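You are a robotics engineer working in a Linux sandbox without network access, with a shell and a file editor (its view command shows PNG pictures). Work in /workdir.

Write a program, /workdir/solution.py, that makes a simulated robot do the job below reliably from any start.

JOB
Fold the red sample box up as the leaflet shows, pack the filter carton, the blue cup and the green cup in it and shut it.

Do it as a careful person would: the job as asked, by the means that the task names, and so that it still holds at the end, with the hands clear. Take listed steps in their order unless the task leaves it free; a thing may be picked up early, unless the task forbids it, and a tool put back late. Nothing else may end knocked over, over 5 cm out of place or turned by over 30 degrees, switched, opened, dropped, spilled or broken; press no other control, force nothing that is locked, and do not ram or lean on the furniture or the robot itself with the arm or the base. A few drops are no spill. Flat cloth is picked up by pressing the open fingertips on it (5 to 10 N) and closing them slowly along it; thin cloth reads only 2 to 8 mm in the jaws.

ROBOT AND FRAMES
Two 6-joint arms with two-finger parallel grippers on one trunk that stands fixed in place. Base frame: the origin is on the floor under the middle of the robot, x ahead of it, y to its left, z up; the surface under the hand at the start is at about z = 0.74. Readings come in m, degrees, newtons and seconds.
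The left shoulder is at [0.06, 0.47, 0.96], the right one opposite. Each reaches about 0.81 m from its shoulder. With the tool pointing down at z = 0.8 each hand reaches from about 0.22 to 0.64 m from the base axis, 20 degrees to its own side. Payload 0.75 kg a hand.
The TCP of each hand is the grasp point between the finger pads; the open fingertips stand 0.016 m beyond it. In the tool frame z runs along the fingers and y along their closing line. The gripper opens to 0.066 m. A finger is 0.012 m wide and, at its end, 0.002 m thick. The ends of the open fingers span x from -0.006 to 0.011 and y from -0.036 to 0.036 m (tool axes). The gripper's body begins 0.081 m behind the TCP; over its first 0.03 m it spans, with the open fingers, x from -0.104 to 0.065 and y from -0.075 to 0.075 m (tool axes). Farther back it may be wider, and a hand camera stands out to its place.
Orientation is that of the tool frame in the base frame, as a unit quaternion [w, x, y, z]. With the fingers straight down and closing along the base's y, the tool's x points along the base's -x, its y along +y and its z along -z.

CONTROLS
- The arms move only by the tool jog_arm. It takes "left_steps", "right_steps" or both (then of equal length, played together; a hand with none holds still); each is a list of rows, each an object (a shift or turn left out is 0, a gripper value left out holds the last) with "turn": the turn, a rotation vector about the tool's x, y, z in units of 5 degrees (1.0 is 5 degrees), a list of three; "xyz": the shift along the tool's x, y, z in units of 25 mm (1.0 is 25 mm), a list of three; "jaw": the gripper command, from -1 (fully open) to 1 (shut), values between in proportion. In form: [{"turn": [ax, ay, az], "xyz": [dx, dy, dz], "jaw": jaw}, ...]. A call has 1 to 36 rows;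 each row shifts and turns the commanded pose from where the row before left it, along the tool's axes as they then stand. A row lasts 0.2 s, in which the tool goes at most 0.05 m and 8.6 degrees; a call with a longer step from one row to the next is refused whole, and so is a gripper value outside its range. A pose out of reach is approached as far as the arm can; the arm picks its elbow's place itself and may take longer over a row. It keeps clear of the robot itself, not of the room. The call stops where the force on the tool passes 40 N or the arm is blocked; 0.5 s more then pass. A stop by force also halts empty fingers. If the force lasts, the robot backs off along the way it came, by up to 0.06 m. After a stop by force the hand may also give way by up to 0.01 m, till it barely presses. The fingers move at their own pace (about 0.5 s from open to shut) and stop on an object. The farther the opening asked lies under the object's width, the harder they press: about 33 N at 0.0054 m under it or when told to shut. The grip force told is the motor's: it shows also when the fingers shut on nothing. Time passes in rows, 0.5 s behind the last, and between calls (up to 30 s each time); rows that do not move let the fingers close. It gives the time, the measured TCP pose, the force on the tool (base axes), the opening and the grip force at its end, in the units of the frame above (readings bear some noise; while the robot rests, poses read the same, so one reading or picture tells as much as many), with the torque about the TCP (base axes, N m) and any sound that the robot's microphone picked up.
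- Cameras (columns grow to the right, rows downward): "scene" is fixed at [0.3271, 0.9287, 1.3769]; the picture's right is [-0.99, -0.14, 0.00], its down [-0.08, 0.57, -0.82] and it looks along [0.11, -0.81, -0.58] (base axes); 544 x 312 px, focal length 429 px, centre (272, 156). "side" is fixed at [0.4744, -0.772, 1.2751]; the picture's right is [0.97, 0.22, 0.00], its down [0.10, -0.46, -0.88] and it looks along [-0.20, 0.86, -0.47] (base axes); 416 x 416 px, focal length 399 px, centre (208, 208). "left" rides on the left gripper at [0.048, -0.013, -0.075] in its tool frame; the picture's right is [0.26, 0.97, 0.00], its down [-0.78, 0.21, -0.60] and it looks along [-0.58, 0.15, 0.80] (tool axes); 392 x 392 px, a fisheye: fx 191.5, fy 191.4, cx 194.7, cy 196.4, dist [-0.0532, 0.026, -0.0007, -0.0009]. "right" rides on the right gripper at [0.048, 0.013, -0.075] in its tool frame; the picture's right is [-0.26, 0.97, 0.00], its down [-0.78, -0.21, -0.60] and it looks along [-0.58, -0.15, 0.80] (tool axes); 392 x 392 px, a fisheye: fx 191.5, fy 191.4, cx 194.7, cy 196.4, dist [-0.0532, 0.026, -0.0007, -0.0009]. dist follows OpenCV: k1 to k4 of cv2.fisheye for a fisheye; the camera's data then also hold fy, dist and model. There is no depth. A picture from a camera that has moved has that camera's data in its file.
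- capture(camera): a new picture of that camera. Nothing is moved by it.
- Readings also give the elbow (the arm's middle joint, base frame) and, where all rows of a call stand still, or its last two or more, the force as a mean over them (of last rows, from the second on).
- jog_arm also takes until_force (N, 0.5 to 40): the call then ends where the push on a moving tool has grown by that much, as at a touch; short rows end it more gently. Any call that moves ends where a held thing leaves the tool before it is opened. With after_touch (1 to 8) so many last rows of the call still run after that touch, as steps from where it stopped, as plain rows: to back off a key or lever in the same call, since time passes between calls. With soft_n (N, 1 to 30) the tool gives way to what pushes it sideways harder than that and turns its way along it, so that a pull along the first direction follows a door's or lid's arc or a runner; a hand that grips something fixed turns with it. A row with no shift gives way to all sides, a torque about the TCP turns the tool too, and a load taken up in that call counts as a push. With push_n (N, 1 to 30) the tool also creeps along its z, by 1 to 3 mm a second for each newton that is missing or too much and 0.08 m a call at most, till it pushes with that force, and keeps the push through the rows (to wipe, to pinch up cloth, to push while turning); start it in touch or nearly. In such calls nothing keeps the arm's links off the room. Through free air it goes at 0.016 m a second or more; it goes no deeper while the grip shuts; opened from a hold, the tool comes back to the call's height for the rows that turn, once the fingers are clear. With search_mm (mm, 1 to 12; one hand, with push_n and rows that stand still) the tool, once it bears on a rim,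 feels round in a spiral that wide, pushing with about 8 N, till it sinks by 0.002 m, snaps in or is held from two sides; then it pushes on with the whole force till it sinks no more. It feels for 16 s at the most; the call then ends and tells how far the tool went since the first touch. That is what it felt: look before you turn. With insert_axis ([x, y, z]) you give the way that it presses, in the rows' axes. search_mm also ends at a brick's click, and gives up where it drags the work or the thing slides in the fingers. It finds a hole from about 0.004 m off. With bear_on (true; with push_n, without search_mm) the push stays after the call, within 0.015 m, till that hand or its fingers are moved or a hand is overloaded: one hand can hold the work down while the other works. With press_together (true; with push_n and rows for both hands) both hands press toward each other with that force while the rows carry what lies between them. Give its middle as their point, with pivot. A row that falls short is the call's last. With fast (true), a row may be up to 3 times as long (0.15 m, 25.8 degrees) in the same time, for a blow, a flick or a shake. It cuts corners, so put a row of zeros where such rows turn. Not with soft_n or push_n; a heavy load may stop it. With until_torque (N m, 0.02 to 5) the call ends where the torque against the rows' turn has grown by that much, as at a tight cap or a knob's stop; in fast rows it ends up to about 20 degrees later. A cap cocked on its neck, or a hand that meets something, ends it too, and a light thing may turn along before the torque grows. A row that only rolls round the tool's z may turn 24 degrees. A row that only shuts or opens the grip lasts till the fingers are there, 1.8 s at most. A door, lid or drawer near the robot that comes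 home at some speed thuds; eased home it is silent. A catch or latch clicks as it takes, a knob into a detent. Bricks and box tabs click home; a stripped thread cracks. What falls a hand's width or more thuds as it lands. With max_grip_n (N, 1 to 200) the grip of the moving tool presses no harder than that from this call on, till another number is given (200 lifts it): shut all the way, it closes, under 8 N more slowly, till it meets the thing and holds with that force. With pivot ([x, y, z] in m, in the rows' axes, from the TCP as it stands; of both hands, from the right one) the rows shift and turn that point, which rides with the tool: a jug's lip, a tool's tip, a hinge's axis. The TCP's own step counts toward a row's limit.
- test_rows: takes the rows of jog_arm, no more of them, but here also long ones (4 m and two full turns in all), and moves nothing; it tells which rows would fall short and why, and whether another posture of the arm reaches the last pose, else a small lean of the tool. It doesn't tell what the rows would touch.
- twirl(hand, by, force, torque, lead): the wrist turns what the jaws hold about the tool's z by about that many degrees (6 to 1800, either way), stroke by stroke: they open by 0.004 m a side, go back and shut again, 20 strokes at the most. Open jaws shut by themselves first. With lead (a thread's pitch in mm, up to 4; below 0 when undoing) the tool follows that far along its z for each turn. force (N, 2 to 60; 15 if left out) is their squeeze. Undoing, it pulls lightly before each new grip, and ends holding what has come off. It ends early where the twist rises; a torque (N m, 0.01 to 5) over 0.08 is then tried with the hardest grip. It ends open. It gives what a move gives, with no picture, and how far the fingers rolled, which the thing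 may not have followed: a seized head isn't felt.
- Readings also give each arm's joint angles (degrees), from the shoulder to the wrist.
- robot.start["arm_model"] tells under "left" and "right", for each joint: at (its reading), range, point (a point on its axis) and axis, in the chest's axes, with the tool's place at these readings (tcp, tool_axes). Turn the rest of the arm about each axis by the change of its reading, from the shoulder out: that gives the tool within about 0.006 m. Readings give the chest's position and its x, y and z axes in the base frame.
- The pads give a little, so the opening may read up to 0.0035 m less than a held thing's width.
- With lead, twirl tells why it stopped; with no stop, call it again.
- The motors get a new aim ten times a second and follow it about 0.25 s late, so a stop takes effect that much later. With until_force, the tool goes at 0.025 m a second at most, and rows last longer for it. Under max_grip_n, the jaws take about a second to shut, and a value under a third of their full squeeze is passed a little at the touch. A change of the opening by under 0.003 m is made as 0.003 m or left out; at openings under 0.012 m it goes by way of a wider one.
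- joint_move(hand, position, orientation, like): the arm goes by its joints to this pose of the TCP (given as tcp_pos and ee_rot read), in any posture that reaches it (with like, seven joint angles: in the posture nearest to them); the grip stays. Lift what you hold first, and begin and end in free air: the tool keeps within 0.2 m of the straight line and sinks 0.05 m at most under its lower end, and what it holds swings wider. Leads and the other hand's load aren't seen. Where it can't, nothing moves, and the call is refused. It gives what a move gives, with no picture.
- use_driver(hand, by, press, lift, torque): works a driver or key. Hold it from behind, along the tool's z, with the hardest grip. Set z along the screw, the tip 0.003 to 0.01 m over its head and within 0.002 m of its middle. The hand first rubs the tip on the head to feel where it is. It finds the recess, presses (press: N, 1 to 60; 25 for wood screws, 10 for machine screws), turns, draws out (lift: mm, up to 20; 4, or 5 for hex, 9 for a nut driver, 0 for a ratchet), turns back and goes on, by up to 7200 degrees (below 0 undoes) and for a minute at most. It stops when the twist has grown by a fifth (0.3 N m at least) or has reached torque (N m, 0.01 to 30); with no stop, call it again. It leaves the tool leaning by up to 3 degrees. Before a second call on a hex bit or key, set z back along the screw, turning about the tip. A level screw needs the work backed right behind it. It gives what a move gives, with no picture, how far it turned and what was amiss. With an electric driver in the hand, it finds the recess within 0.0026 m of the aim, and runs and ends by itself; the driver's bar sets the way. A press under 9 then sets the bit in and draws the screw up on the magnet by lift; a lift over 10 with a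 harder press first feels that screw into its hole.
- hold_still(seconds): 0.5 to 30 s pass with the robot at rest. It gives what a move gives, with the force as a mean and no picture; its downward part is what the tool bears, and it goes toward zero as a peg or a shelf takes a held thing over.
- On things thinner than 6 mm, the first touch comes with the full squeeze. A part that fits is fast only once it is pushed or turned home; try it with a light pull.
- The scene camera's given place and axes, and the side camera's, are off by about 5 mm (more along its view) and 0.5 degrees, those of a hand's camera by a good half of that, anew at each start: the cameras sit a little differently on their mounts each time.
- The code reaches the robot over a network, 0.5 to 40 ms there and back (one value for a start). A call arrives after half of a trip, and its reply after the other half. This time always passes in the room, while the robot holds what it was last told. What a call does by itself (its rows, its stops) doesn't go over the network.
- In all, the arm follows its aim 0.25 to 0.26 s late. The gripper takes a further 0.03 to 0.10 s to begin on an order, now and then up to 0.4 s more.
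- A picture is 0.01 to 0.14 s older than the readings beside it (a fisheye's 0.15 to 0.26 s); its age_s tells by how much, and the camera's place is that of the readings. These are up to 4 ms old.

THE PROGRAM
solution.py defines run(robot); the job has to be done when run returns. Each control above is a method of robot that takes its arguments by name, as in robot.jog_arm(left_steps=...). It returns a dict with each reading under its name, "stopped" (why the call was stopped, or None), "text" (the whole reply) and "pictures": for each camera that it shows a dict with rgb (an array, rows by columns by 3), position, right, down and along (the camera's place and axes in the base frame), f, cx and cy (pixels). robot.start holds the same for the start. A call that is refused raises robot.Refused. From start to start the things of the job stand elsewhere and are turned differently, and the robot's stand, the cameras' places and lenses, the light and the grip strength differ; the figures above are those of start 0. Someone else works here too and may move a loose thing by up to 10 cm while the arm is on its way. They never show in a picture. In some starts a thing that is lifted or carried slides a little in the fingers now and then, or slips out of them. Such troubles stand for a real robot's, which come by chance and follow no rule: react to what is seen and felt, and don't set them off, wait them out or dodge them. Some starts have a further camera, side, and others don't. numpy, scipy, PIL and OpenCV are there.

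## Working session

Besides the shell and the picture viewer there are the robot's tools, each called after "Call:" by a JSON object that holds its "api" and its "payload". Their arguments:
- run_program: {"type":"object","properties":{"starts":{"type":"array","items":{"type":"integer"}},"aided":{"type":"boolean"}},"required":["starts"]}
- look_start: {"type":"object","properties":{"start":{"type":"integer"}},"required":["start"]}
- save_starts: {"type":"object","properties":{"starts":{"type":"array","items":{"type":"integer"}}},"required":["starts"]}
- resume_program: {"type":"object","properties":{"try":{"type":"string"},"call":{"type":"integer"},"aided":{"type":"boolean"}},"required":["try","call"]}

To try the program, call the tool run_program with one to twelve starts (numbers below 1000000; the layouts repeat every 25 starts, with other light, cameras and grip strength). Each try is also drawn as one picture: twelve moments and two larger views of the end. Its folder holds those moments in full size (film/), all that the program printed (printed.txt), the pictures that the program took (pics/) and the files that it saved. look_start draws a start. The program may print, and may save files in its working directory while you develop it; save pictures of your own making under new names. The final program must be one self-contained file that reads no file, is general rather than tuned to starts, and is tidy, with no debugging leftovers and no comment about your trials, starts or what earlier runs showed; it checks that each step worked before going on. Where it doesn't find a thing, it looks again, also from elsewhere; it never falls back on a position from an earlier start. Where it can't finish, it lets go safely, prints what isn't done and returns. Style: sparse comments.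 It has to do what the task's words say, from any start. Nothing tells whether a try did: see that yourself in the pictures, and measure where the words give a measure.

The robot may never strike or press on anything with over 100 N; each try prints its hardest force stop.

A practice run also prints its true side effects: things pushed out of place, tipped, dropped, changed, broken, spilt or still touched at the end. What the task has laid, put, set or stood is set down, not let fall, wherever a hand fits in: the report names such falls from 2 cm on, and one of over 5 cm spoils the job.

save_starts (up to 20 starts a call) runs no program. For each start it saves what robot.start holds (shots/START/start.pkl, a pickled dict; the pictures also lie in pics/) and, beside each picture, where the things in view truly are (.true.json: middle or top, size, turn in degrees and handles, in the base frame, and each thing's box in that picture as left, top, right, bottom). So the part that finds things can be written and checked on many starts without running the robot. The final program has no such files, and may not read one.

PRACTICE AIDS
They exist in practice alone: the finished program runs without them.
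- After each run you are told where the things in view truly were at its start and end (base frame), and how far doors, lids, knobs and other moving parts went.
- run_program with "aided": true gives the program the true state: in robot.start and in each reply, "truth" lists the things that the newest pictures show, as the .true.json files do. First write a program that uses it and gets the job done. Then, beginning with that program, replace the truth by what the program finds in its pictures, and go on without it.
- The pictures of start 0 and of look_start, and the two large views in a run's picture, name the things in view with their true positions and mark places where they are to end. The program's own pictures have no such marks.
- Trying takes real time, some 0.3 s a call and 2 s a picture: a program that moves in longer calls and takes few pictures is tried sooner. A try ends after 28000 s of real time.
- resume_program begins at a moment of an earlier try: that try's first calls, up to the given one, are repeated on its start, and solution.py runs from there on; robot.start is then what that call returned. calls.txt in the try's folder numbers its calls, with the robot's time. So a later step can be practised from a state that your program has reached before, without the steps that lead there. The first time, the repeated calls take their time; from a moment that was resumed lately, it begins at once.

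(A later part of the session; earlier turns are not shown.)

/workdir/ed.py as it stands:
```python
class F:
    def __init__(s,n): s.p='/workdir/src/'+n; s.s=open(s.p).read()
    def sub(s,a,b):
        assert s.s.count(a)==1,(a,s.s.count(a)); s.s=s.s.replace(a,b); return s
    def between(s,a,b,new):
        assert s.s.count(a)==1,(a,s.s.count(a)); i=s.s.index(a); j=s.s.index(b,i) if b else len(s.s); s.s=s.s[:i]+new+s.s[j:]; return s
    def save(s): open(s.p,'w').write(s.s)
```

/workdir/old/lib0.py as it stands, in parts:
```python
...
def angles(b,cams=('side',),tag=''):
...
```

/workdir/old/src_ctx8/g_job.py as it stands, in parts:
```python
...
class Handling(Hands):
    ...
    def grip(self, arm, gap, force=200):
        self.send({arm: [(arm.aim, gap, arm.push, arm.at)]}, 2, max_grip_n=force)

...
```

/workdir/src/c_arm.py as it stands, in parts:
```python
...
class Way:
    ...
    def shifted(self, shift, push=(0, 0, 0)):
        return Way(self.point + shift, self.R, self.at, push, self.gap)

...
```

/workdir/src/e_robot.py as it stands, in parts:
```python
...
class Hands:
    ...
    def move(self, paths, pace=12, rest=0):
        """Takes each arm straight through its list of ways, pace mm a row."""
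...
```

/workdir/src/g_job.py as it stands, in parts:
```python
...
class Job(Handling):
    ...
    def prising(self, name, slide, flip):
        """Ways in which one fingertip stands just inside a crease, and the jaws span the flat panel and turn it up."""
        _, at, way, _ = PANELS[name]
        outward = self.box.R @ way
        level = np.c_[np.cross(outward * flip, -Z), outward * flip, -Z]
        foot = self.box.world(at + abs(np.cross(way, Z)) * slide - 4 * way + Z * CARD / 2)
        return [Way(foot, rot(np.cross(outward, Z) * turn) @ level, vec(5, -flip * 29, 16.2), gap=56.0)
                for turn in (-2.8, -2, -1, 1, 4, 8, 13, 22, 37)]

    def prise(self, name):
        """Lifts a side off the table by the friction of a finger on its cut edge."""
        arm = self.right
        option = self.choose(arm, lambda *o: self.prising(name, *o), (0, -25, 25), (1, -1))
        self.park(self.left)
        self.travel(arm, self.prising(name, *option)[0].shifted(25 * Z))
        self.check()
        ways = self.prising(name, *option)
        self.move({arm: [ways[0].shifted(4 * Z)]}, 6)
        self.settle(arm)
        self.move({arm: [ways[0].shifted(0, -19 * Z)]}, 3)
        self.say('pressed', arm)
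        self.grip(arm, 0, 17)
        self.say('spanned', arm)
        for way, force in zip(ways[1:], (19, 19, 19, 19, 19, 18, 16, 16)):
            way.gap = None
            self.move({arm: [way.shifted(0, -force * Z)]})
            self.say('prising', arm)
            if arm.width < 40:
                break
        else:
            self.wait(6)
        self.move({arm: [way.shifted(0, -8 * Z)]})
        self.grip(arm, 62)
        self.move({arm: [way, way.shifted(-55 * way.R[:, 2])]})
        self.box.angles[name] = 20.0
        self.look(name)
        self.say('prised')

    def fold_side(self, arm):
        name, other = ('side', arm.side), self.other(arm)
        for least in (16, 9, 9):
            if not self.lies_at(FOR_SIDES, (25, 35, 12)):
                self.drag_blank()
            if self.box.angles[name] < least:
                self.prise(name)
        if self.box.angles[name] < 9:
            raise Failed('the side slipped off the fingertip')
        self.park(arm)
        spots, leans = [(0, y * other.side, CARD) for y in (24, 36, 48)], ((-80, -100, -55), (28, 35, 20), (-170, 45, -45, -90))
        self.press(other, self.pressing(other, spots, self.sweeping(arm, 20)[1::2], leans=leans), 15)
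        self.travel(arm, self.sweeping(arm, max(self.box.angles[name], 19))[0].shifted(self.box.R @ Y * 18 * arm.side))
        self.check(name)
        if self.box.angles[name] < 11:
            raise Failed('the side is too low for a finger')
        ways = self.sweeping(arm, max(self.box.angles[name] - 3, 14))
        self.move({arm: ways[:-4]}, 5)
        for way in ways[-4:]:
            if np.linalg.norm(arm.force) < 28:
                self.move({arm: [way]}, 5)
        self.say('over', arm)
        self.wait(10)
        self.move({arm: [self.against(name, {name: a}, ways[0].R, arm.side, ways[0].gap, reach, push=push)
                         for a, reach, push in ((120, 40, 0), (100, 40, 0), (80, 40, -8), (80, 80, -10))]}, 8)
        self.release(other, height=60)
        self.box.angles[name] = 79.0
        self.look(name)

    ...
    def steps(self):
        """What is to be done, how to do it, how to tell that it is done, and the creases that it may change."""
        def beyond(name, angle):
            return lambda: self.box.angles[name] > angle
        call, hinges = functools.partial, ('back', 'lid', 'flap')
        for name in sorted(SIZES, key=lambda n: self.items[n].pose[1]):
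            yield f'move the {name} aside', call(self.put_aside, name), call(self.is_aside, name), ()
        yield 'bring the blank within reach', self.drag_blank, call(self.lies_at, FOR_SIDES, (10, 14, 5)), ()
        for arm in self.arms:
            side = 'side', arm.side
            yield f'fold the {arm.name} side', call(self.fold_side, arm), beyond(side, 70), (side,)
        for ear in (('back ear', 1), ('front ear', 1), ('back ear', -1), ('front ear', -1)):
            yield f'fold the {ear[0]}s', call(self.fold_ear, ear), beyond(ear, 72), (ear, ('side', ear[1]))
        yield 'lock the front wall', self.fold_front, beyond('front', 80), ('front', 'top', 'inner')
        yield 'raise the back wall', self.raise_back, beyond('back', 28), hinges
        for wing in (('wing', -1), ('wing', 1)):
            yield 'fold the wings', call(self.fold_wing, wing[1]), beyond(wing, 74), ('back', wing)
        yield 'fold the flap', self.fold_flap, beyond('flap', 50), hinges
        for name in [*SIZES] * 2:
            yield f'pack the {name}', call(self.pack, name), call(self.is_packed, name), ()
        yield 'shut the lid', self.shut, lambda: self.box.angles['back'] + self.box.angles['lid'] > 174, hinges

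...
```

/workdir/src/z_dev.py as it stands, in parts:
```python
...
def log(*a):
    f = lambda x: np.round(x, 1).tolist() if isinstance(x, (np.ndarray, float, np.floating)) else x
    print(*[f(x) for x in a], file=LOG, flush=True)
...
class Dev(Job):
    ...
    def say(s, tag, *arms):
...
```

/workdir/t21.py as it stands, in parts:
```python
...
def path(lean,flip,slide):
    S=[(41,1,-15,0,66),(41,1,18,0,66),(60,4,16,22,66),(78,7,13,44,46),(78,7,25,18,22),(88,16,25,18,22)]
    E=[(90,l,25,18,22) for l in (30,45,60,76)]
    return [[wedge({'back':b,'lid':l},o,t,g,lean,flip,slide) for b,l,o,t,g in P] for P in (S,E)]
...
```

```bash
cd /workdir; for d in runs/07[5-9]_start* runs/08*_start*; do if grep -q 'STEP 21' $d/log.txt; then echo "$(basename $d): $(./S $(basename $d) 21 ' home |look shut.*back=|NOT DONE|TIGHT|TROUBLE|choice left' | sed -E 's/^\[[0-9]+\] //; s/look shut d=[0-9]+ err \[[^]]*\]//; s/box \[[^]]*\]//' | tr '\n' '|')"; fi; done | cut -c1-330
```

```text
079_start0: choice left [-70,40,0,62] 26.9|TIGHT right -3.4|home l err [1.3,1,2.9] F [2,1,-0] w 0.0 back=88 lid=92 flap=88 | back=87(87) lid=92(91)|
079_start1: choice left [-70,40,-90,50] 25.5|home l err [0.9,-0.4,1.7] F [1,1,2] w 0.0 lid=90 flap=90 | back=89(87) lid=82(84)|NOT DONE|choice left [-70,40,0,50] 30|home l err [2.1,-0.7,2.2] F [-5,2,-1] w 0.0 sL=90 wL=88 lid=94 flap=87 | back=88(90) lid=92(94)|
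079_start15: choice left [-70,40,0,62] 26.9|TIGHT right -3.5|home l err [0.4,0.6,1.2] F [4,1,-1] w 0.0 back=88 lid=92 flap=88 | back=88(87) lid=92(92)|
079_start4: choice left [-70,40,0,62] 26.9|TIGHT right -2.5|home l err [0.7,0.5,-2.3] F [4,1,6] w 0.0 lid=93 flap=87 | back=90(90) lid=90(93) beL=83(90)|
079_start5: choice left [-70,40,0,62] 26.9|TIGHT right -4.3|home l err [0.7,0.7,3.4] F [7,0,-3] w 0.0 back=87 lid=92 flap=88 | back=87(87) lid=92(92)|
079_start7: choice left [-70,40,0,50] 0.0|TIGHT left -2.7|TIGHT right -4.1|home l err [1.6,-0.9,3.5] F [-0,0,-2] w 0.0 sL=89 back=87 lid=91 flap=88 |TIGHT left -6.9| top=88(79) inner=91(100) back=87(87) lid=93(91)|
081_start31: choice left [-70,40,0,62] 26.9|TIGHT right -4.6|home l err [1.7,0.1,2.5] F [2,0,-2] w 0.0 back=87 lid=92 flap=87| back=84(87) lid=95(92)|
081_start34: TROUBLE stopped in row 5 (left hand): the force on the tool passed its limit at 40 N (the readings are from after the stop); the commanded pose is now the measured one|choice left [-70,40,-90,50] 27.0|home l err [1.4,-0.6,0.6] F [-5,1,3] w 0.0 back=90 lid=92 flap=88 | back=85(87) lid=93(90)|
081_start36: choice left [-70,40,0,62] 26.9|home l err [0.2,-0.3,0.7] F [-2,0,0] w 0.0 sL=89 back=90 lid=92 flap=88 | back=91(90) lid=90(92)|
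081_start37: choice left [-70,40,-90,50] 28|home l err [1.8,0.6,2] F [1,-0,-2] w 0.0 back=87 lid=93 flap=87 | back=86(87) lid=94(93)|
081_start38: choice left [-70,40,0,62] 26.9|TIGHT right -3.2|home l err [-1.1,-0.3,-2.2] F [-1,-0,5] w 0.0 sL=90 wL=88 lid=93 flap=87 | top=88(76) inner=91(103) back=81(87) lid=98(93)|
081_start43: choice left [-70,40,0,62] 26.9|TIGHT right -3.1|home l err [-0.3,0.4,-0.3] F [3,1,-1] w 0.0 lid=92 flap=88 | back=88(87) lid=92(92)|
081_start44: choice left [-70,30,0,50] 6.6|TIGHT left -4.8|TIGHT right -2.1|home l err [-1.1,0.4,-0.6] F [4,-1,-1] w 0.0 back=89 lid=92 flap=88| back=85(87) lid=95(92)|
087_start1: choice left [-70,40,0,62] 26.9|home l err [1,-0.9,1.5] F [-1,-1,3] w 0.0 back=89 lid=92 flap=88 | back=86(87) lid=93(91)|
087_start34: choice left [-70,40,0,62] 26.9|TIGHT right -3.1|home l err [0.1,0.2,0.5] F [-1,1,-0] w 0.0 back=89 lid=93 flap=87 | back=87(87) lid=93(93)|
087_start38: choice left [-70,40,0,62] 26.9|home l err [1.7,0,3] F [3,-0,-2] w 0.0 sL=90 back=88 lid=94 flap=86 | back=83(88) lid=96(94)|
087_start4: choice left [-70,40,-90,50] 27.8|home l err [0.3,0.5,0.8] F [-4,-0,4] w 0.0 back=90 lid=91 flap=89 | back=87(87) lid=91(91)|
087_start43: choice left [-70,40,0,62] 26.9|TIGHT right -2.3|home l err [-0.5,-1,-2.7] F [-0,1,5] w 0.0 lid=93 flap=88 | back=87(87) lid=93(92)|
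088_start1: choice left [-70,40,0,62] 26.9|home l err [0.4,0.4,-0.3] F [-3,-1,4] w 0.0 beL=90 back=90 lid=91 flap=89 | back=86(87) lid=93(91)|
088_start10: choice left [-70,40,0,50] 0.0|TIGHT left -13.4|home l err [-1.3,0.5,-3.4] F [-1,0,4] w 0.0 sL=90 lid=93 flap=88 | back=86(87) lid=86(84)|NOT DONE|choice left [-70,40,0,50] 3.0|TIGHT left -8.5|home l err [2.1,0.3,3.3] F [-3,-1,-1] w 0.0 lid=94 flap=86| back=83(88) lid=96(94)|
088_start33: choice left [-70,40,0,62] 26.9|TIGHT right -4.0|home l err [3.2,0.2,6] F [5,-0,-4] w 0.0 lid=93 flap=88 | back=89(90) lid=91(93)|
088_start38: choice left [-70,40,0,62] 26.9|TIGHT right -2.7|home l err [0.1,0.4,-2] F [-1,0,6] w 0.0 sL=90 lid=93 flap=87 | back=81(87) lid=99(92)|
088_start43: choice left [-70,40,0,62] 26.9|TIGHT right -2.7|home l err [-0.5,0.2,-0.1] F [4,0,0] w 0.0 back=90 lid=92 flap=88 | back=88(87) lid=91(91)|
088_start7: choice left [-70,40,0,50] 0.0|TIGHT left -2.3|TIGHT right -3.4|home l err [1.1,0.4,2.2] F [-0,-0,-1] w 0.0 back=87 lid=93 flap=87 | back=88(87) lid=91(93)|grep: runs/080_start27/log.txt: No such file or directory
grep: runs/080_start43/log.txt: No such file or directory
```

```bash
cd /workdir; rm -rf old/src_088; cp -r src old/src_088; cat > /tmp/e.py <<'EOF'
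import sys; sys.path.insert(0,'/workdir')
from ed import F
f = F('g_job.py')
f.sub("for turn in (-2.8, -2, -1, 1, 4, 8, 13, 22, 37)]", "for turn in (-2.8, -2.3, -1, 1, 4, 8, 13, 22, 37)]")
f.sub("""        self.move({arm: [ways[0].shifted(0, -19 * Z)]}, 3)
        self.say('pressed', arm)
        self.grip(arm, 0, 17)
        self.say('spanned', arm)
        for way, force in zip(ways[1:], (19, 19, 19, 19, 19, 18, 16, 16)):
            way.gap = None
            self.move({arm: [way.shifted(0, -force * Z)]})
""", """        self.move({arm: [way.shifted(0, -16 * Z) for way in ways[:2]]}, 3)
        self.say('first', arm)
        force = 16 + np.clip(22 - arm.force[2], 0, 9)
        self.move({arm: [ways[1].shifted(0, -force * Z)]})
        self.say('pressed', arm)
        self.grip(arm, 0, 17)
        self.say('spanned', arm)
        for way, less in zip(ways[2:], (0, 0, 0, 0, 1, 3, 3)):
            way.gap = None
            self.move({arm: [way.shifted(0, (less - force) * Z)]})
""")
f.sub("self.box.angles['back'] + self.box.angles['lid'] > 174", "self.box.angles['back'] + self.box.angles['lid'] > 175")
f.save()
EOF
python3 /tmp/e.py; ./go 5
```

```text
(no output)
```

Call:
{"api": "run_program", "payload": {"starts": [38,1,7,33,34,5], "aided": true}}

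```text
start 38: the program ran to its end; ended at 543 s after 349 calls; force stops 0; side effects: none; picture: runs/089_start38/film.png
truly, at the start (base frame, m): red sample box middle [0.293, -0.046, 0.741], turned -93.0 degrees; filter carton middle [0.366, 0.231, 0.755], turned -150.0 degrees; red sample box inside top [0.295, -0.046, 0.743], turned -93.0 degrees; blue cup middle [0.408, -0.249, 0.756], turned -79.0 degrees; green cup middle [0.336, -0.307, 0.754], turned 94.0 degrees; red sample box right back ear middle [0.375, -0.167, 0.741], turned to 0.0 degrees (shut 90.0, open 0.0); red sample box left side middle [0.3, 0.07, 0.741], turned to 0.0 degrees (shut 90.0, open 0.0); red sample box right lid wing middle [0.462, -0.161, 0.741], turned to 0.0 degrees (shut 90.0, open 0.0); red sample box left front ear middle [0.21, 0.075, 0.741], turned to -0.0 degrees (shut 90.0, open 0.0); red sample box left back ear middle [0.388, 0.065, 0.741], turned to 0.0 degrees (shut 90.0, open 0.0); red sample box front wall middle [0.204, -0.041, 0.741], turned to -0.0 degrees (shut 90.0, open 0.0); red sample box right side middle [0.286, -0.162, 0.741], turned to 0.0 degrees (shut 90.0, open 0.0); red sample box back wall middle [0.382, -0.051, 0.741], turned to -0.0 degrees (shut 90.0, open 0.0); red sample box wall top middle [0.177, -0.039, 0.741], turned to -0.0 degrees (shut 90.0, open 0.0); red sample box inner wall middle [0.149, -0.037, 0.741], turned to -0.0 degrees (shut 90.0, open 0.0); red sample box left lid wing middle [0.474, 0.049, 0.741], turned to 0.0 degrees (shut 90.0, open 0.0)
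truly, at the end (base frame, m): red sample box middle [0.334, -0.128, 0.742], turned -89.0 degrees; filter carton middle [0.339, 0.303, 0.755], turned -180.0 degrees; red sample box inside top [0.336, -0.128, 0.743], turned -89.0 degrees; blue cup middle [0.412, -0.509, 0.756], turned -111.0 degrees; green cup middle [0.324, -0.49, 0.754], turned 63.0 degrees; red sample box left side middle [0.332, -0.033, 0.766], turned to 81.8 degrees (shut 90.0, open 0.0); red sample box right side middle [0.336, -0.222, 0.766], turned to 84.7 degrees (shut 90.0, open 0.0); red sample box right back ear middle [0.424, -0.223, 0.766], turned to -5.6 degrees (shut 90.0, open 0.0); red sample box left front ear middle [0.242, -0.035, 0.766], turned to -0.7 degrees (shut 90.0, open 0.0); red sample box left back ear middle [0.42, -0.031, 0.766], turned to -0.7 degrees (shut 90.0, open 0.0); red sample box front wall middle [0.245, -0.13, 0.742], turned to 0.1 degrees (shut 90.0, open 0.0); red sample box back wall middle [0.423, -0.126, 0.742], turned to -0.0 degrees (shut 90.0, open 0.0); red sample box right front ear middle [0.246, -0.227, 0.766], turned to -5.6 degrees (shut 90.0, open 0.0); red sample box wall top middle [0.218, -0.131, 0.742], turned to -0.0 degrees (shut 90.0, open 0.0); red sample box inner wall middle [0.19, -0.131, 0.742], turned to 0.0 degrees (shut 90.0, open 0.0); red sample box lid middle [0.506, -0.125, 0.742], turned to 0.0 degrees (shut 90.0, open 0.0)
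truly, parts that move: red sample box right back ear turns from 90 (shut) to 0 (open) degrees: 0 at the start, -18.1 to 0.2 on the way, -5.6 at the end; red sample box left side turns from 90 (shut) to 0 (open) degrees: 0 at the start, 0 to 138.3 on the way, 81.8 at the end; red sample box right lid wing turns from 90 (shut) to 0 (open) degrees: 0 at the start, 0 to 0 on the way, 0 at the end; red sample box left front ear turns from 90 (shut) to 0 (open) degrees: -0 at the start, -7.8 to 0.3 on the way, -0.7 at the end; red sample box left back ear turns from 90 (shut) to 0 (open) degrees: 0 at the start, -7.7 to 0.3 on the way, -0.7 at the end; red sample box front wall turns from 90 (shut) to 0 (open) degrees: -0 at the start, -0 to 0.8 on the way, 0.1 at the end; red sample box right side turns from 90 (shut) to 0 (open) degrees: 0 at the start, 0 to 142.6 on the way, 84.7 at the end; red sample box back wall turns from 90 (shut) to 0 (open) degrees: -0 at the start, -0 to 0.2 on the way, -0 at the end

start 1: the program ran to its end; ended at 504 s after 328 calls; force stops 0; side effects: none; picture: runs/089_start1/film.png
truly, at the start (base frame, m): red sample box middle [0.368, -0.151, 0.741], turned -58.0 degrees; filter carton middle [0.369, 0.102, 0.755], turned -177.0 degrees; red sample box inside top [0.369, -0.15, 0.743], turned -58.0 degrees; blue cup middle [0.602, -0.297, 0.756], turned -9.0 degrees; green cup middle [0.466, -0.361, 0.754], turned -52.0 degrees; red sample box left side middle [0.307, -0.052, 0.741], turned to 0.0 degrees (shut 90.0, open 0.0); red sample box left back ear middle [0.382, -0.006, 0.741], turned to 0.0 degrees (shut 90.0, open 0.0); red sample box left front ear middle [0.23, -0.099, 0.741], turned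 to -0.0 degrees (shut 90.0, open 0.0); red sample box right front ear middle [0.352, -0.297, 0.741], turned to -0.0 degrees (shut 90.0, open 0.0); red sample box right side middle [0.429, -0.25, 0.741], turned to 0.0 degrees (shut 90.0, open 0.0); red sample box left lid wing middle [0.462, 0.03, 0.741], turned to 0.0 degrees (shut 90.0, open 0.0); red sample box back wall middle [0.443, -0.104, 0.741], turned to -0.0 degrees (shut 90.0, open 0.0); red sample box front wall middle [0.292, -0.198, 0.741], turned to -0.0 degrees (shut 90.0, open 0.0); red sample box wall top middle [0.268, -0.212, 0.741], turned to -0.0 degrees (shut 90.0, open 0.0); red sample box right back ear middle [0.504, -0.204, 0.741], turned to 0.0 degrees (shut 90.0, open 0.0); red sample box inner wall middle [0.245, -0.227, 0.741], turned to -0.0 degrees (shut 90.0, open 0.0)
truly, at the end (base frame, m): red sample box middle [0.334, -0.118, 0.742], turned -90.0 degrees; filter carton middle [0.338, 0.301, 0.755], turned -180.0 degrees; red sample box inside top [0.335, -0.118, 0.743], turned -90.0 degrees; blue cup middle [0.405, -0.51, 0.756], turned 13.0 degrees; green cup middle [0.318, -0.489, 0.754], turned -66.0 degrees; red sample box left side middle [0.334, -0.023, 0.766], turned to 82.3 degrees (shut 90.0, open 0.0); red sample box right side middle [0.333, -0.211, 0.766], turned to 84.6 degrees (shut 90.0, open 0.0); red sample box right back ear middle [0.422, -0.214, 0.766], turned to -5.1 degrees (shut 90.0, open 0.0); red sample box left back ear middle [0.422, -0.023, 0.766], turned to -0.6 degrees (shut 90.0, open 0.0); red sample box left front ear middle [0.244, -0.022, 0.766], turned to -0.6 degrees (shut 90.0, open 0.0); red sample box right front ear middle [0.244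, -0.214, 0.766], turned to -5.2 degrees (shut 90.0, open 0.0); red sample box front wall middle [0.245, -0.117, 0.742], turned to 0.1 degrees (shut 90.0, open 0.0); red sample box back wall middle [0.423, -0.118, 0.742], turned to -0.0 degrees (shut 90.0, open 0.0); red sample box wall top middle [0.217, -0.117, 0.742], turned to -0.1 degrees (shut 90.0, open 0.0); red sample box inner wall middle [0.19, -0.117, 0.742], turned to -0.1 degrees (shut 90.0, open 0.0); red sample box lid middle [0.506, -0.118, 0.742], turned to 0.0 degrees (shut 90.0, open 0.0)
truly, parts that move: red sample box left side turns from 90 (shut) to 0 (open) degrees: 0 at the start, 0 to 139.5 on the way, 82.3 at the end; red sample box left back ear turns from 90 (shut) to 0 (open) degrees: 0 at the start, -10.2 to 0.3 on the way, -0.6 at the end; red sample box left front ear turns from 90 (shut) to 0 (open) degrees: -0 at the start, -10.2 to 0.1 on the way, -0.6 at the end; red sample box right front ear turns from 90 (shut) to 0 (open) degrees: -0 at the start, -17.8 to 0.6 on the way, -5.2 at the end; red sample box right side turns from 90 (shut) to 0 (open) degrees: 0 at the start, 0 to 142.5 on the way, 84.6 at the end; red sample box left lid wing turns from 90 (shut) to 0 (open) degrees: 0 at the start, 0 to 0.2 on the way, 0.2 at the end; red sample box back wall turns from 90 (shut) to 0 (open) degrees: -0 at the start, -0 to 0.7 on the way, -0 at the end; red sample box front wall turns from 90 (shut) to 0 (open) degrees: -0 at the start, -0 to 0.5 on the way, 0.1 at the end

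start 7: the program ran to its end; ended at 402 s after 277 calls; force stops 0; side effects: none; picture: runs/089_start7/film.png
truly, at the start (base frame, m): red sample box middle [0.358, -0.106, 0.741], turned -98.0 degrees; filter carton middle [0.352, 0.176, 0.755], turned -148.0 degrees; red sample box inside top [0.359, -0.106, 0.743], turned -98.0 degrees; blue cup middle [0.311, -0.347, 0.756], turned -165.0 degrees; green cup middle [0.459, -0.377, 0.754], turned 50.0 degrees; red sample box left side middle [0.375, 0.009, 0.741], turned to 0.0 degrees (shut 90.0, open 0.0); red sample box left front ear middle [0.286, 0.022, 0.741], turned to -0.0 degrees (shut 90.0, open 0.0); red sample box left back ear middle [0.462, -0.004, 0.741], turned to 0.0 degrees (shut 90.0, open 0.0); red sample box front wall middle [0.27, -0.093, 0.741], turned to -0.0 degrees (shut 90.0, open 0.0); red sample box wall top middle [0.242, -0.089, 0.741], turned to -0.0 degrees (shut 90.0, open 0.0); red sample box back wall middle [0.445, -0.119, 0.741], turned to -0.0 degrees (shut 90.0, open 0.0); red sample box inner wall middle [0.215, -0.085, 0.741], turned to -0.0 degrees (shut 90.0, open 0.0); red sample box left lid wing middle [0.546, -0.028, 0.741], turned to 0.0 degrees (shut 90.0, open 0.0); red sample box lid middle [0.528, -0.132, 0.741], turned to -0.0 degrees (shut 90.0, open 0.0); red sample box right side middle [0.34, -0.221, 0.741], turned to 0.0 degrees (shut 90.0, open 0.0); red sample box right front ear middle [0.251, -0.208, 0.741], turned to -0.0 degrees (shut 90.0, open 0.0)
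truly, at the end (base frame, m): red sample box middle [0.334, -0.125, 0.742], turned -93.0 degrees; filter carton middle [0.344, 0.296, 0.755], turned 180.0 degrees; red sample box inside top [0.336, -0.125, 0.743], turned -93.0 degrees; blue cup middle [0.409, -0.514, 0.756], turned 168.0 degrees; green cup middle [0.322, -0.493, 0.754], turned 38.0 degrees; red sample box left side middle [0.339, -0.03, 0.766], turned to 83.1 degrees (shut 90.0, open 0.0); red sample box right side middle [0.329, -0.219, 0.766], turned to 83.4 degrees (shut 90.0, open 0.0); red sample box right back ear middle [0.417, -0.224, 0.766], turned to -0.3 degrees (shut 90.0, open 0.0); red sample box left back ear middle [0.427, -0.035, 0.766], turned to -0.6 degrees (shut 90.0, open 0.0); red sample box left front ear middle [0.249, -0.025, 0.766], turned to -0.6 degrees (shut 90.0, open 0.0); red sample box back wall middle [0.423, -0.13, 0.742], turned to -0.0 degrees (shut 90.0, open 0.0); red sample box front wall middle [0.246, -0.12, 0.742], turned to 0.1 degrees (shut 90.0, open 0.0); red sample box right front ear middle [0.239, -0.214, 0.766], turned to -0.2 degrees (shut 90.0, open 0.0); red sample box wall top middle [0.218, -0.119, 0.742], turned to -0.0 degrees (shut 90.0, open 0.0); red sample box inner wall middle [0.19, -0.117, 0.742], turned to -0.0 degrees (shut 90.0, open 0.0); red sample box lid middle [0.506, -0.134, 0.742], turned to -0.0 degrees (shut 90.0, open 0.0)
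truly, parts that move: red sample box left side turns from 90 (shut) to 0 (open) degrees: 0 at the start, 0 to 140.3 on the way, 83.1 at the end; red sample box left front ear turns from 90 (shut) to 0 (open) degrees: -0 at the start, -12 to 0.2 on the way, -0.6 at the end; red sample box left back ear turns from 90 (shut) to 0 (open) degrees: 0 at the start, -12 to 0.2 on the way, -0.6 at the end; red sample box front wall turns from 90 (shut) to 0 (open) degrees: -0 at the start, -0 to 0.4 on the way, 0.1 at the end; red sample box wall top turns from 90 (shut) to 0 (open) degrees: -0 at the start, -0 to -0 on the way, -0 at the end; red sample box back wall turns from 90 (shut) to 0 (open) degrees: -0 at the start, -0 to 0.2 on the way, -0 at the end; red sample box inner wall turns from 90 (shut) to 0 (open) degrees: -0 at the start, -0 to -0 on the way, -0 at the end; red sample box left lid wing turns from 90 (shut) to 0 (open) degrees: 0 at the start, 0 to 0 on the way, 0 at the end

start 33: the program ran to its end; ended at 409 s after 278 calls; force stops 0; side effects: none; picture: runs/089_start33/film.png
truly, at the start (base frame, m): red sample box middle [0.328, -0.089, 0.741], turned -95.0 degrees; filter carton middle [0.333, 0.151, 0.755], turned -65.0 degrees; red sample box inside top [0.329, -0.089, 0.743], turned -95.0 degrees; blue cup middle [0.324, -0.28, 0.756], turned 107.0 degrees; green cup middle [0.378, -0.363, 0.754], turned -174.0 degrees; red sample box left side middle [0.337, 0.027, 0.741], turned to 0.0 degrees (shut 90.0, open 0.0); red sample box left back ear middle [0.425, 0.02, 0.741], turned to 0.0 degrees (shut 90.0, open 0.0); red sample box left front ear middle [0.247, 0.034, 0.741], turned to -0.0 degrees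 (shut 90.0, open 0.0); red sample box back wall middle [0.416, -0.096, 0.741], turned to -0.0 degrees (shut 90.0, open 0.0); red sample box front wall middle [0.239, -0.082, 0.741], turned to -0.0 degrees (shut 90.0, open 0.0); red sample box left lid wing middle [0.511, 0.002, 0.741], turned to 0.0 degrees (shut 90.0, open 0.0); red sample box wall top middle [0.211, -0.079, 0.741], turned to -0.0 degrees (shut 90.0, open 0.0); red sample box lid middle [0.5, -0.102, 0.741], turned to -0.0 degrees (shut 90.0, open 0.0); red sample box inner wall middle [0.184, -0.077, 0.741], turned to -0.0 degrees (shut 90.0, open 0.0); red sample box right side middle [0.319, -0.204, 0.741], turned to 0.0 degrees (shut 90.0, open 0.0); red sample box right back ear middle [0.407, -0.211, 0.741], turned to 0.0 degrees (shut 90.0, open 0.0)
truly, at the end (base frame, m): red sample box middle [0.325, -0.124, 0.742], turned -92.0 degrees; filter carton middle [0.336, 0.301, 0.755], turned 0.0 degrees; red sample box inside top [0.326, -0.124, 0.743], turned -92.0 degrees; blue cup middle [0.409, -0.508, 0.756], turned 74.0 degrees; green cup middle [0.32, -0.489, 0.754], turned 169.0 degrees; red sample box right side middle [0.322, -0.218, 0.766], turned to 84.4 degrees (shut 90.0, open 0.0); red sample box left side middle [0.327, -0.029, 0.766], turned to 82.5 degrees (shut 90.0, open 0.0); red sample box right back ear middle [0.41, -0.222, 0.766], turned to -4.1 degrees (shut 90.0, open 0.0); red sample box front wall middle [0.236, -0.121, 0.742], turned to 0.1 degrees (shut 90.0, open 0.0); red sample box left front ear middle [0.237, -0.026, 0.766], turned to -0.6 degrees (shut 90.0, open 0.0); red sample box left back ear middle [0.415, -0.031, 0.766], turned to -0.6 degrees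 (shut 90.0, open 0.0); red sample box back wall middle [0.413, -0.126, 0.742], turned to 0.0 degrees (shut 90.0, open 0.0); red sample box right front ear middle [0.232, -0.217, 0.766], turned to -4.1 degrees (shut 90.0, open 0.0); red sample box wall top middle [0.208, -0.12, 0.742], turned to -0.1 degrees (shut 90.0, open 0.0); red sample box inner wall middle [0.181, -0.12, 0.742], turned to -0.1 degrees (shut 90.0, open 0.0); red sample box lid middle [0.497, -0.128, 0.742], turned to -0.0 degrees (shut 90.0, open 0.0)
truly, parts that move: red sample box left side turns from 90 (shut) to 0 (open) degrees: 0 at the start, 0 to 139.3 on the way, 82.5 at the end; red sample box left back ear turns from 90 (shut) to 0 (open) degrees: 0 at the start, -9.8 to 0.3 on the way, -0.6 at the end; red sample box left front ear turns from 90 (shut) to 0 (open) degrees: -0 at the start, -9.8 to 0.2 on the way, -0.6 at the end; red sample box back wall turns from 90 (shut) to 0 (open) degrees: -0 at the start, -0 to 0.2 on the way, 0 at the end; red sample box front wall turns from 90 (shut) to 0 (open) degrees: -0 at the start, -0 to 0.6 on the way, 0.1 at the end; red sample box left lid wing turns from 90 (shut) to 0 (open) degrees: 0 at the start, 0 to 0.1 on the way, 0.1 at the end; red sample box wall top turns from 90 (shut) to 0 (open) degrees: -0 at the start, -0.1 to -0 on the way, -0.1 at the end; red sample box lid turns from 90 (shut) to 0 (open) degrees: -0 at the start, -0.2 to -0 on the way, -0 at the end

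start 34: the program ran to its end; ended at 434 s after 279 calls; force stops 0; side effects: none; picture: runs/089_start34/film.png
truly, at the start (base frame, m): red sample box middle [0.351, -0.117, 0.741], turned -85.0 degrees; filter carton middle [0.356, 0.235, 0.755], turned 58.0 degrees; red sample box inside top [0.353, -0.117, 0.743], turned -85.0 degrees; blue cup middle [0.556, -0.301, 0.756], turned -119.0 degrees; green cup middle [0.346, -0.327, 0.754], turned -68.0 degrees; red sample box right side middle [0.361, -0.233, 0.741], turned to 0.0 degrees (shut 90.0, open 0.0); red sample box right back ear middle [0.449, -0.225, 0.741], turned to 0.0 degrees (shut 90.0, open 0.0); red sample box left front ear middle [0.252, -0.009, 0.741], turned to -0.0 degrees (shut 90.0, open 0.0); red sample box right front ear middle [0.272, -0.241, 0.741], turned to -0.0 degrees (shut 90.0, open 0.0); red sample box left side middle [0.341, -0.001, 0.741], turned to 0.0 degrees (shut 90.0, open 0.0); red sample box right lid wing middle [0.535, -0.207, 0.741], turned to 0.0 degrees (shut 90.0, open 0.0); red sample box left back ear middle [0.429, 0.006, 0.741], turned to 0.0 degrees (shut 90.0, open 0.0); red sample box back wall middle [0.44, -0.109, 0.741], turned to -0.0 degrees (shut 90.0, open 0.0); red sample box front wall middle [0.263, -0.125, 0.741], turned to -0.0 degrees (shut 90.0, open 0.0); red sample box wall top middle [0.235, -0.127, 0.741], turned to -0.0 degrees (shut 90.0, open 0.0); red sample box inner wall middle [0.208, -0.13, 0.741], turned to -0.0 degrees (shut 90.0, open 0.0)
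truly, at the end (base frame, m): red sample box middle [0.341, -0.125, 0.741], turned -89.0 degrees; filter carton middle [0.34, 0.298, 0.755], turned -1.0 degrees; red sample box inside top [0.343, -0.125, 0.743], turned -89.0 degrees; blue cup middle [0.406, -0.513, 0.756], turned -137.0 degrees; green cup middle [0.319, -0.493, 0.754], turned -95.0 degrees; red sample box left side middle [0.339, -0.032, 0.766], turned to 85.3 degrees (shut 90.0, open 0.0); red sample box right side middle [0.343, -0.219, 0.766], turned to 84.2 degrees (shut 90.0, open 0.0); red sample box right back ear middle [0.431, -0.219, 0.766], turned to -2.0 degrees (shut 90.0, open 0.0); red sample box front wall middle [0.252, -0.127, 0.742], turned to 0.1 degrees (shut 90.0, open 0.0); red sample box left front ear middle [0.25, -0.029, 0.766], turned to -9.7 degrees (shut 90.0, open 0.0); red sample box left back ear middle [0.427, -0.026, 0.766], turned to -9.6 degrees (shut 90.0, open 0.0); red sample box back wall middle [0.43, -0.124, 0.741], turned to 0.0 degrees (shut 90.0, open 0.0); red sample box right front ear middle [0.253, -0.222, 0.766], turned to -2.1 degrees (shut 90.0, open 0.0); red sample box wall top middle [0.224, -0.128, 0.742], turned to -0.1 degrees (shut 90.0, open 0.0); red sample box inner wall middle [0.197, -0.128, 0.742], turned to -0.0 degrees (shut 90.0, open 0.0); red sample box lid middle [0.513, -0.122, 0.742], turned to -0.0 degrees (shut 90.0, open 0.0)
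truly, parts that move: red sample box right side turns from 90 (shut) to 0 (open) degrees: 0 at the start, 0 to 141.9 on the way, 84.2 at the end; red sample box right back ear turns from 90 (shut) to 0 (open) degrees: 0 at the start, -15.6 to 0.4 on the way, -2 at the end; red sample box left front ear turns from 90 (shut) to 0 (open) degrees: -0 at the start, -23.5 to 0.3 on the way, -9.7 at the end; red sample box right front ear turns from 90 (shut) to 0 (open) degrees: -0 at the start, -15.6 to 0.2 on the way, -2.1 at the end; red sample box left side turns from 90 (shut) to 0 (open) degrees: 0 at the start, 0 to 144.6 on the way, 85.3 at the end; red sample box right lid wing turns from 90 (shut) to 0 (open) degrees: 0 at the start, 0 to 0.1 on the way, 0.1 at the end; red sample box left back ear turns from 90 (shut) to 0 (open) degrees: 0 at the start, -23.4 to 0.4 on the way, -9.6 at the end; red sample box back wall turns from 90 (shut) to 0 (open) degrees: -0 at the start, -0 to 0.1 on the way, 0 at the end

start 5: the program ran to its end; ended at 465 s after 307 calls; force stops 0; side effects: none; picture: runs/089_start5/film.png
truly, at the start (base frame, m): red sample box middle [0.314, -0.082, 0.741], turned -93.0 degrees; filter carton middle [0.392, 0.245, 0.755], turned -46.0 degrees; red sample box inside top [0.316, -0.082, 0.743], turned -93.0 degrees; blue cup middle [0.278, -0.294, 0.756], turned 40.0 degrees; green cup middle [0.506, -0.28, 0.754], turned 159.0 degrees; red sample box right back ear middle [0.396, -0.202, 0.741], turned to 0.0 degrees (shut 90.0, open 0.0); red sample box left side middle [0.32, 0.034, 0.741], turned to 0.0 degrees (shut 90.0, open 0.0); red sample box left front ear middle [0.231, 0.039, 0.741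], turned to -0.0 degrees (shut 90.0, open 0.0); red sample box right lid wing middle [0.484, -0.196, 0.741], turned to 0.0 degrees (shut 90.0, open 0.0); red sample box left back ear middle [0.408, 0.029, 0.741], turned to 0.0 degrees (shut 90.0, open 0.0); red sample box right side middle [0.308, -0.198, 0.741], turned to 0.0 degrees (shut 90.0, open 0.0); red sample box front wall middle [0.226, -0.077, 0.741], turned to -0.0 degrees (shut 90.0, open 0.0); red sample box wall top middle [0.198, -0.076, 0.741], turned to -0.0 degrees (shut 90.0, open 0.0); red sample box inner wall middle [0.17, -0.074, 0.741], turned to -0.0 degrees (shut 90.0, open 0.0); red sample box back wall middle [0.403, -0.086, 0.741], turned to -0.0 degrees (shut 90.0, open 0.0); red sample box left lid wing middle [0.495, 0.014, 0.741], turned to 0.0 degrees (shut 90.0, open 0.0)
truly, at the end (base frame, m): red sample box middle [0.333, -0.132, 0.741], turned -91.0 degrees; filter carton middle [0.343, 0.297, 0.755], turned 0.0 degrees; red sample box inside top [0.335, -0.132, 0.743], turned -91.0 degrees; blue cup middle [0.311, -0.492, 0.756], turned 1.0 degrees; green cup middle [0.405, -0.512, 0.754], turned 140.0 degrees; red sample box right side middle [0.332, -0.226, 0.766], turned to 84.3 degrees (shut 90.0, open 0.0); red sample box left side middle [0.334, -0.037, 0.766], turned to 81.6 degrees (shut 90.0, open 0.0); red sample box right back ear middle [0.42, -0.228, 0.766], turned to -2.6 degrees (shut 90.0, open 0.0); red sample box left front ear middle [0.244, -0.035, 0.766], turned to -0.7 degrees (shut 90.0, open 0.0); red sample box front wall middle [0.244, -0.131, 0.742], turned to 0.1 degrees (shut 90.0, open 0.0); red sample box left back ear middle [0.422, -0.037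, 0.766], turned to -0.7 degrees (shut 90.0, open 0.0); red sample box right front ear middle [0.242, -0.226, 0.766], turned to -2.7 degrees (shut 90.0, open 0.0); red sample box back wall middle [0.422, -0.133, 0.741], turned to 0.0 degrees (shut 90.0, open 0.0); red sample box wall top middle [0.216, -0.13, 0.742], turned to -0.1 degrees (shut 90.0, open 0.0); red sample box inner wall middle [0.189, -0.13, 0.742], turned to -0.1 degrees (shut 90.0, open 0.0); red sample box lid middle [0.505, -0.134, 0.742], turned to 0.0 degrees (shut 90.0, open 0.0)
truly, parts that move: red sample box right back ear turns from 90 (shut) to 0 (open) degrees: 0 at the start, -16 to 0.2 on the way, -2.6 at the end; red sample box left side turns from 90 (shut) to 0 (open) degrees: 0 at the start, 0 to 138.3 on the way, 81.6 at the end; red sample box left front ear turns from 90 (shut) to 0 (open) degrees: -0 at the start, -7.7 to 0.3 on the way, -0.7 at the end; red sample box right lid wing turns from 90 (shut) to 0 (open) degrees: 0 at the start, 0 to 0 on the way, 0 at the end; red sample box left back ear turns from 90 (shut) to 0 (open) degrees: 0 at the start, -7.7 to 0.2 on the way, -0.7 at the end; red sample box right side turns from 90 (shut) to 0 (open) degrees: 0 at the start, 0 to 141.9 on the way, 84.3 at the end; red sample box front wall turns from 90 (shut) to 0 (open) degrees: -0 at the start, -0 to 0.5 on the way, 0.1 at the end; red sample box wall top turns from 90 (shut) to 0 (open) degrees: -0 at the start, -0.1 to -0 on the way, -0.1 at the end
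```

```bash
cd /workdir; cat > P <<'EOF'
#!/bin/bash
# ./P run# : prise digest
for d in runs/$1_start*; do awk -v d=$(basename $d) '/^STEP /{s=$2} (s==4||s==5)&&/ first /{printf "\n%s S%s", d, s} (s==4||s==5)&&/ (first|pressed|prising|spanned) /{match($0,/F \[[^]]*\]/); f=substr($0,RSTART+3,RLENGTH-4); split(f,a,","); printf " %d", a[3]; if($2=="prising"&&match($0,/ w [0-9]+/)){printf "w%s", substr($0,RSTART+3,RLENGTH-3)}; if(match($0,/s[LR]=[0-9]+/)){printf "(%s)", substr($0,RSTART+3,RLENGTH-3)}} (s==4||s==5)&&/ look prise.*s[LR]=/{match($0,/s[LR]=[-0-9]+\([0-9]+\)/); printf " => %s", substr($0,RSTART,RLENGTH)} (s==4||s==5)&&/^(STOP|TROUBLE)/{printf " %s", substr($0,1,40)}' $d/log.txt; done | cut -c7-190; echo
EOF
chmod +x P; ./P 089
```

```text
art1 S4 7 15 16 16w46(1) 15w46(3) 15w46(6) 16w46(10) 15w46(15) 11w46(24) STOP stopped in row 3 (right hand): the  -1w0(6) => sL=5(6)
art1 S4 9 14 14 15w46(8) 15w46(10) 14w46(13) 13w46(17) 14w46(22) 9w46(31) 8w41(48) => sL=19(25)
art1 S5 19 21 21 22w49(2) 18w49(4) 18w47(7) 20w45(11) 16w45(16) 13w45(25) 7w37(11) => sR=8(10)
art1 S5 22 23 22 18w46(11) 18w46(13) 19w46(17) 17w46(20) 17w45(26) 12w45(35) 14w40(52) => sR=23(28)
art33 S4 8 18 18 18w50(1) 17w50(3) 18w50(7) 16w46(10) 14w46(15) 12w46(24) STOP stopped in row 3 (right hand): the  -4w0(5) => sL=4(5)
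art33 S4 9 16 13(5) 16w46(6) 15w46(8) 14w46(12) 15w46(16) 13w46(21) 11w46(30) 9w43(45) => sL=19(23)
art33 S5 22 21 21 20w48(1) 19w48(4) 19w48(6) 20w48(10) 16w46(16) 13w46(24) 14w42(40) => sR=16(19)
art34 S4 8 14 16(1) 15w43(2) 16w43(4) 15w43(7) 16w43(10) 14w43(15) 13w43(25) 2w0(8) => sL=6(8)
art34 S4 6 13 14 14w46(9) 16w46(11) 14w46(14) 15w46(18) 17w46(23) 11w45(32) 8w42(49) => sL=21(26)
art34 S5 24 25 23 22w50(1) 23w50(3) 22w50(6) 19w49(11) 7w16(0) => sR=1(0)
art34 S5 26 26 28 23w51(1) 23w50(3) 22w50(6) 24w49(11) 21w46(15) 19w46(25) 14w44(40) => sR=19(19)
art38 S4 7 14 15 15w50(1) 16w50(4) 16w50(6) 19w30(0) => sL=-0(0)
art38 S4 10 17 18 17w52(2) 18w52(4) 15w52(7) 16w45(10) 15w19(0) => sL=-0(0)
art38 S4 10 16 18 17w52(1) 16w52(3) 17w52(6) 19w32(0) => sL=-1(0) TROUBLE the side slipped off the fingert
art38 S4 11 16 16 17w51(2) 18w51(4) 17w51(7) 14w46(10) 14w46(15) 10w46(24) STOP stopped in row 4 (right hand): the  -1w0(7) => sL=6(7)
art38 S4 8 14 14(8) 16w45(9) 16w45(11) 16w45(14) 17w45(18) 15w45(23) 12w45(32) 9w44(48) => sL=21(26)
art38 S5 23 23 23 22w51(1) 23w50(4) 21w50(7) 20w47(11) 19w45(16) 14w45(25) 15w42(40) => sR=19(19)
art5 S4 7 16 16 16w51(1) 17w51(3) 15w51(7) 28w19(0) => sL=-1(0)
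art5 S4 9 15 16 17w52(1) 16w52(3) 16w52(7) 12w46(10) 14w46(14) 10w46(24) STOP stopped in row 3 (right hand): the  -4w0(7) => sL=5(7)
art5 S4 8 15 16(8) 16w46(9) 16w46(11) 14w46(14) 14w46(18) 13w46(23) 10w45(32) 8w43(48) => sL=22(26)
art5 S5 20 24 21 21w48(1) 19w48(3) 19w48(6) 18w46(10) 19w45(15) 12w45(24) 3w18(4) => sR=3(5)
art5 S5 23 23 20 21w50(6) 21w50(8) 20w50(11) 20w46(15) 19w46(20) 16w46(29) 13w41(46) => sR=21(23)
art7 S4 13 19 19 19w51(2) 18w51(4) 19w51(7) 18w46(10) 16w46(15) 14w46(24) STOP stopped in row 3 (right hand): the  -7w0(5) => sL=4(5)
art7 S4 6 12 15(6) 14w45(7) 14w45(9) 14w45(12) 12w45(16) 12w45(21) 8w45(30) 7w39(46) => sL=17(21)
art7 S5 20 21 21 19w51(1) 21w50(4) 18w50(6) 23w47(11) 18w46(15) 12w46(24) 15w41(41) => sR=19(19)
```

```bash
cd /workdir; cp old/src_088/g_job.py src/g_job.py; cat > /tmp/e.py <<'EOF'
import sys; sys.path.insert(0,'/workdir')
from ed import F
f = F('g_job.py')
f.sub("""        self.move({arm: [ways[0].shifted(0, -19 * Z)]}, 3)
        self.say('pressed', arm)
        self.grip(arm, 0, 17)
        self.say('spanned', arm)
        for way, force in zip(ways[1:], (19, 19, 19, 19, 19, 18, 16, 16)):
            way.gap = None
            self.move({arm: [way.shifted(0, -force * Z)]})
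""", """        self.move({arm: [ways[0].shifted(0, -16 * Z)]}, 3)
        self.say('first', arm)
        force = np.clip(42 - arm.force[2], 14, 19)
        self.move({arm: [ways[0].shifted(0, -force * Z)]})
        self.say('pressed', arm)
        self.grip(arm, 0, 17)
        self.say('spanned', arm)
        # A flat side lies against the very tip of the finger and would slip off in the last turn.
        for way, most in zip(ways[1:-1 if self.box.angles[name] < 5 else None], (19, 19, 19, 19, 19, 18, 16, 16)):
            way.gap = None
            self.move({arm: [way.shifted(0, -min(force, most) * Z)]})
""")
f.sub("for least in (16, 9, 9):", "for least in (16, 14, 12):")
f.sub("self.box.angles['back'] + self.box.angles['lid'] > 174", "self.box.angles['back'] + self.box.angles['lid'] > 175")
f.save()
EOF
python3 /tmp/e.py; ./go 5
```

```text
(no output)
```

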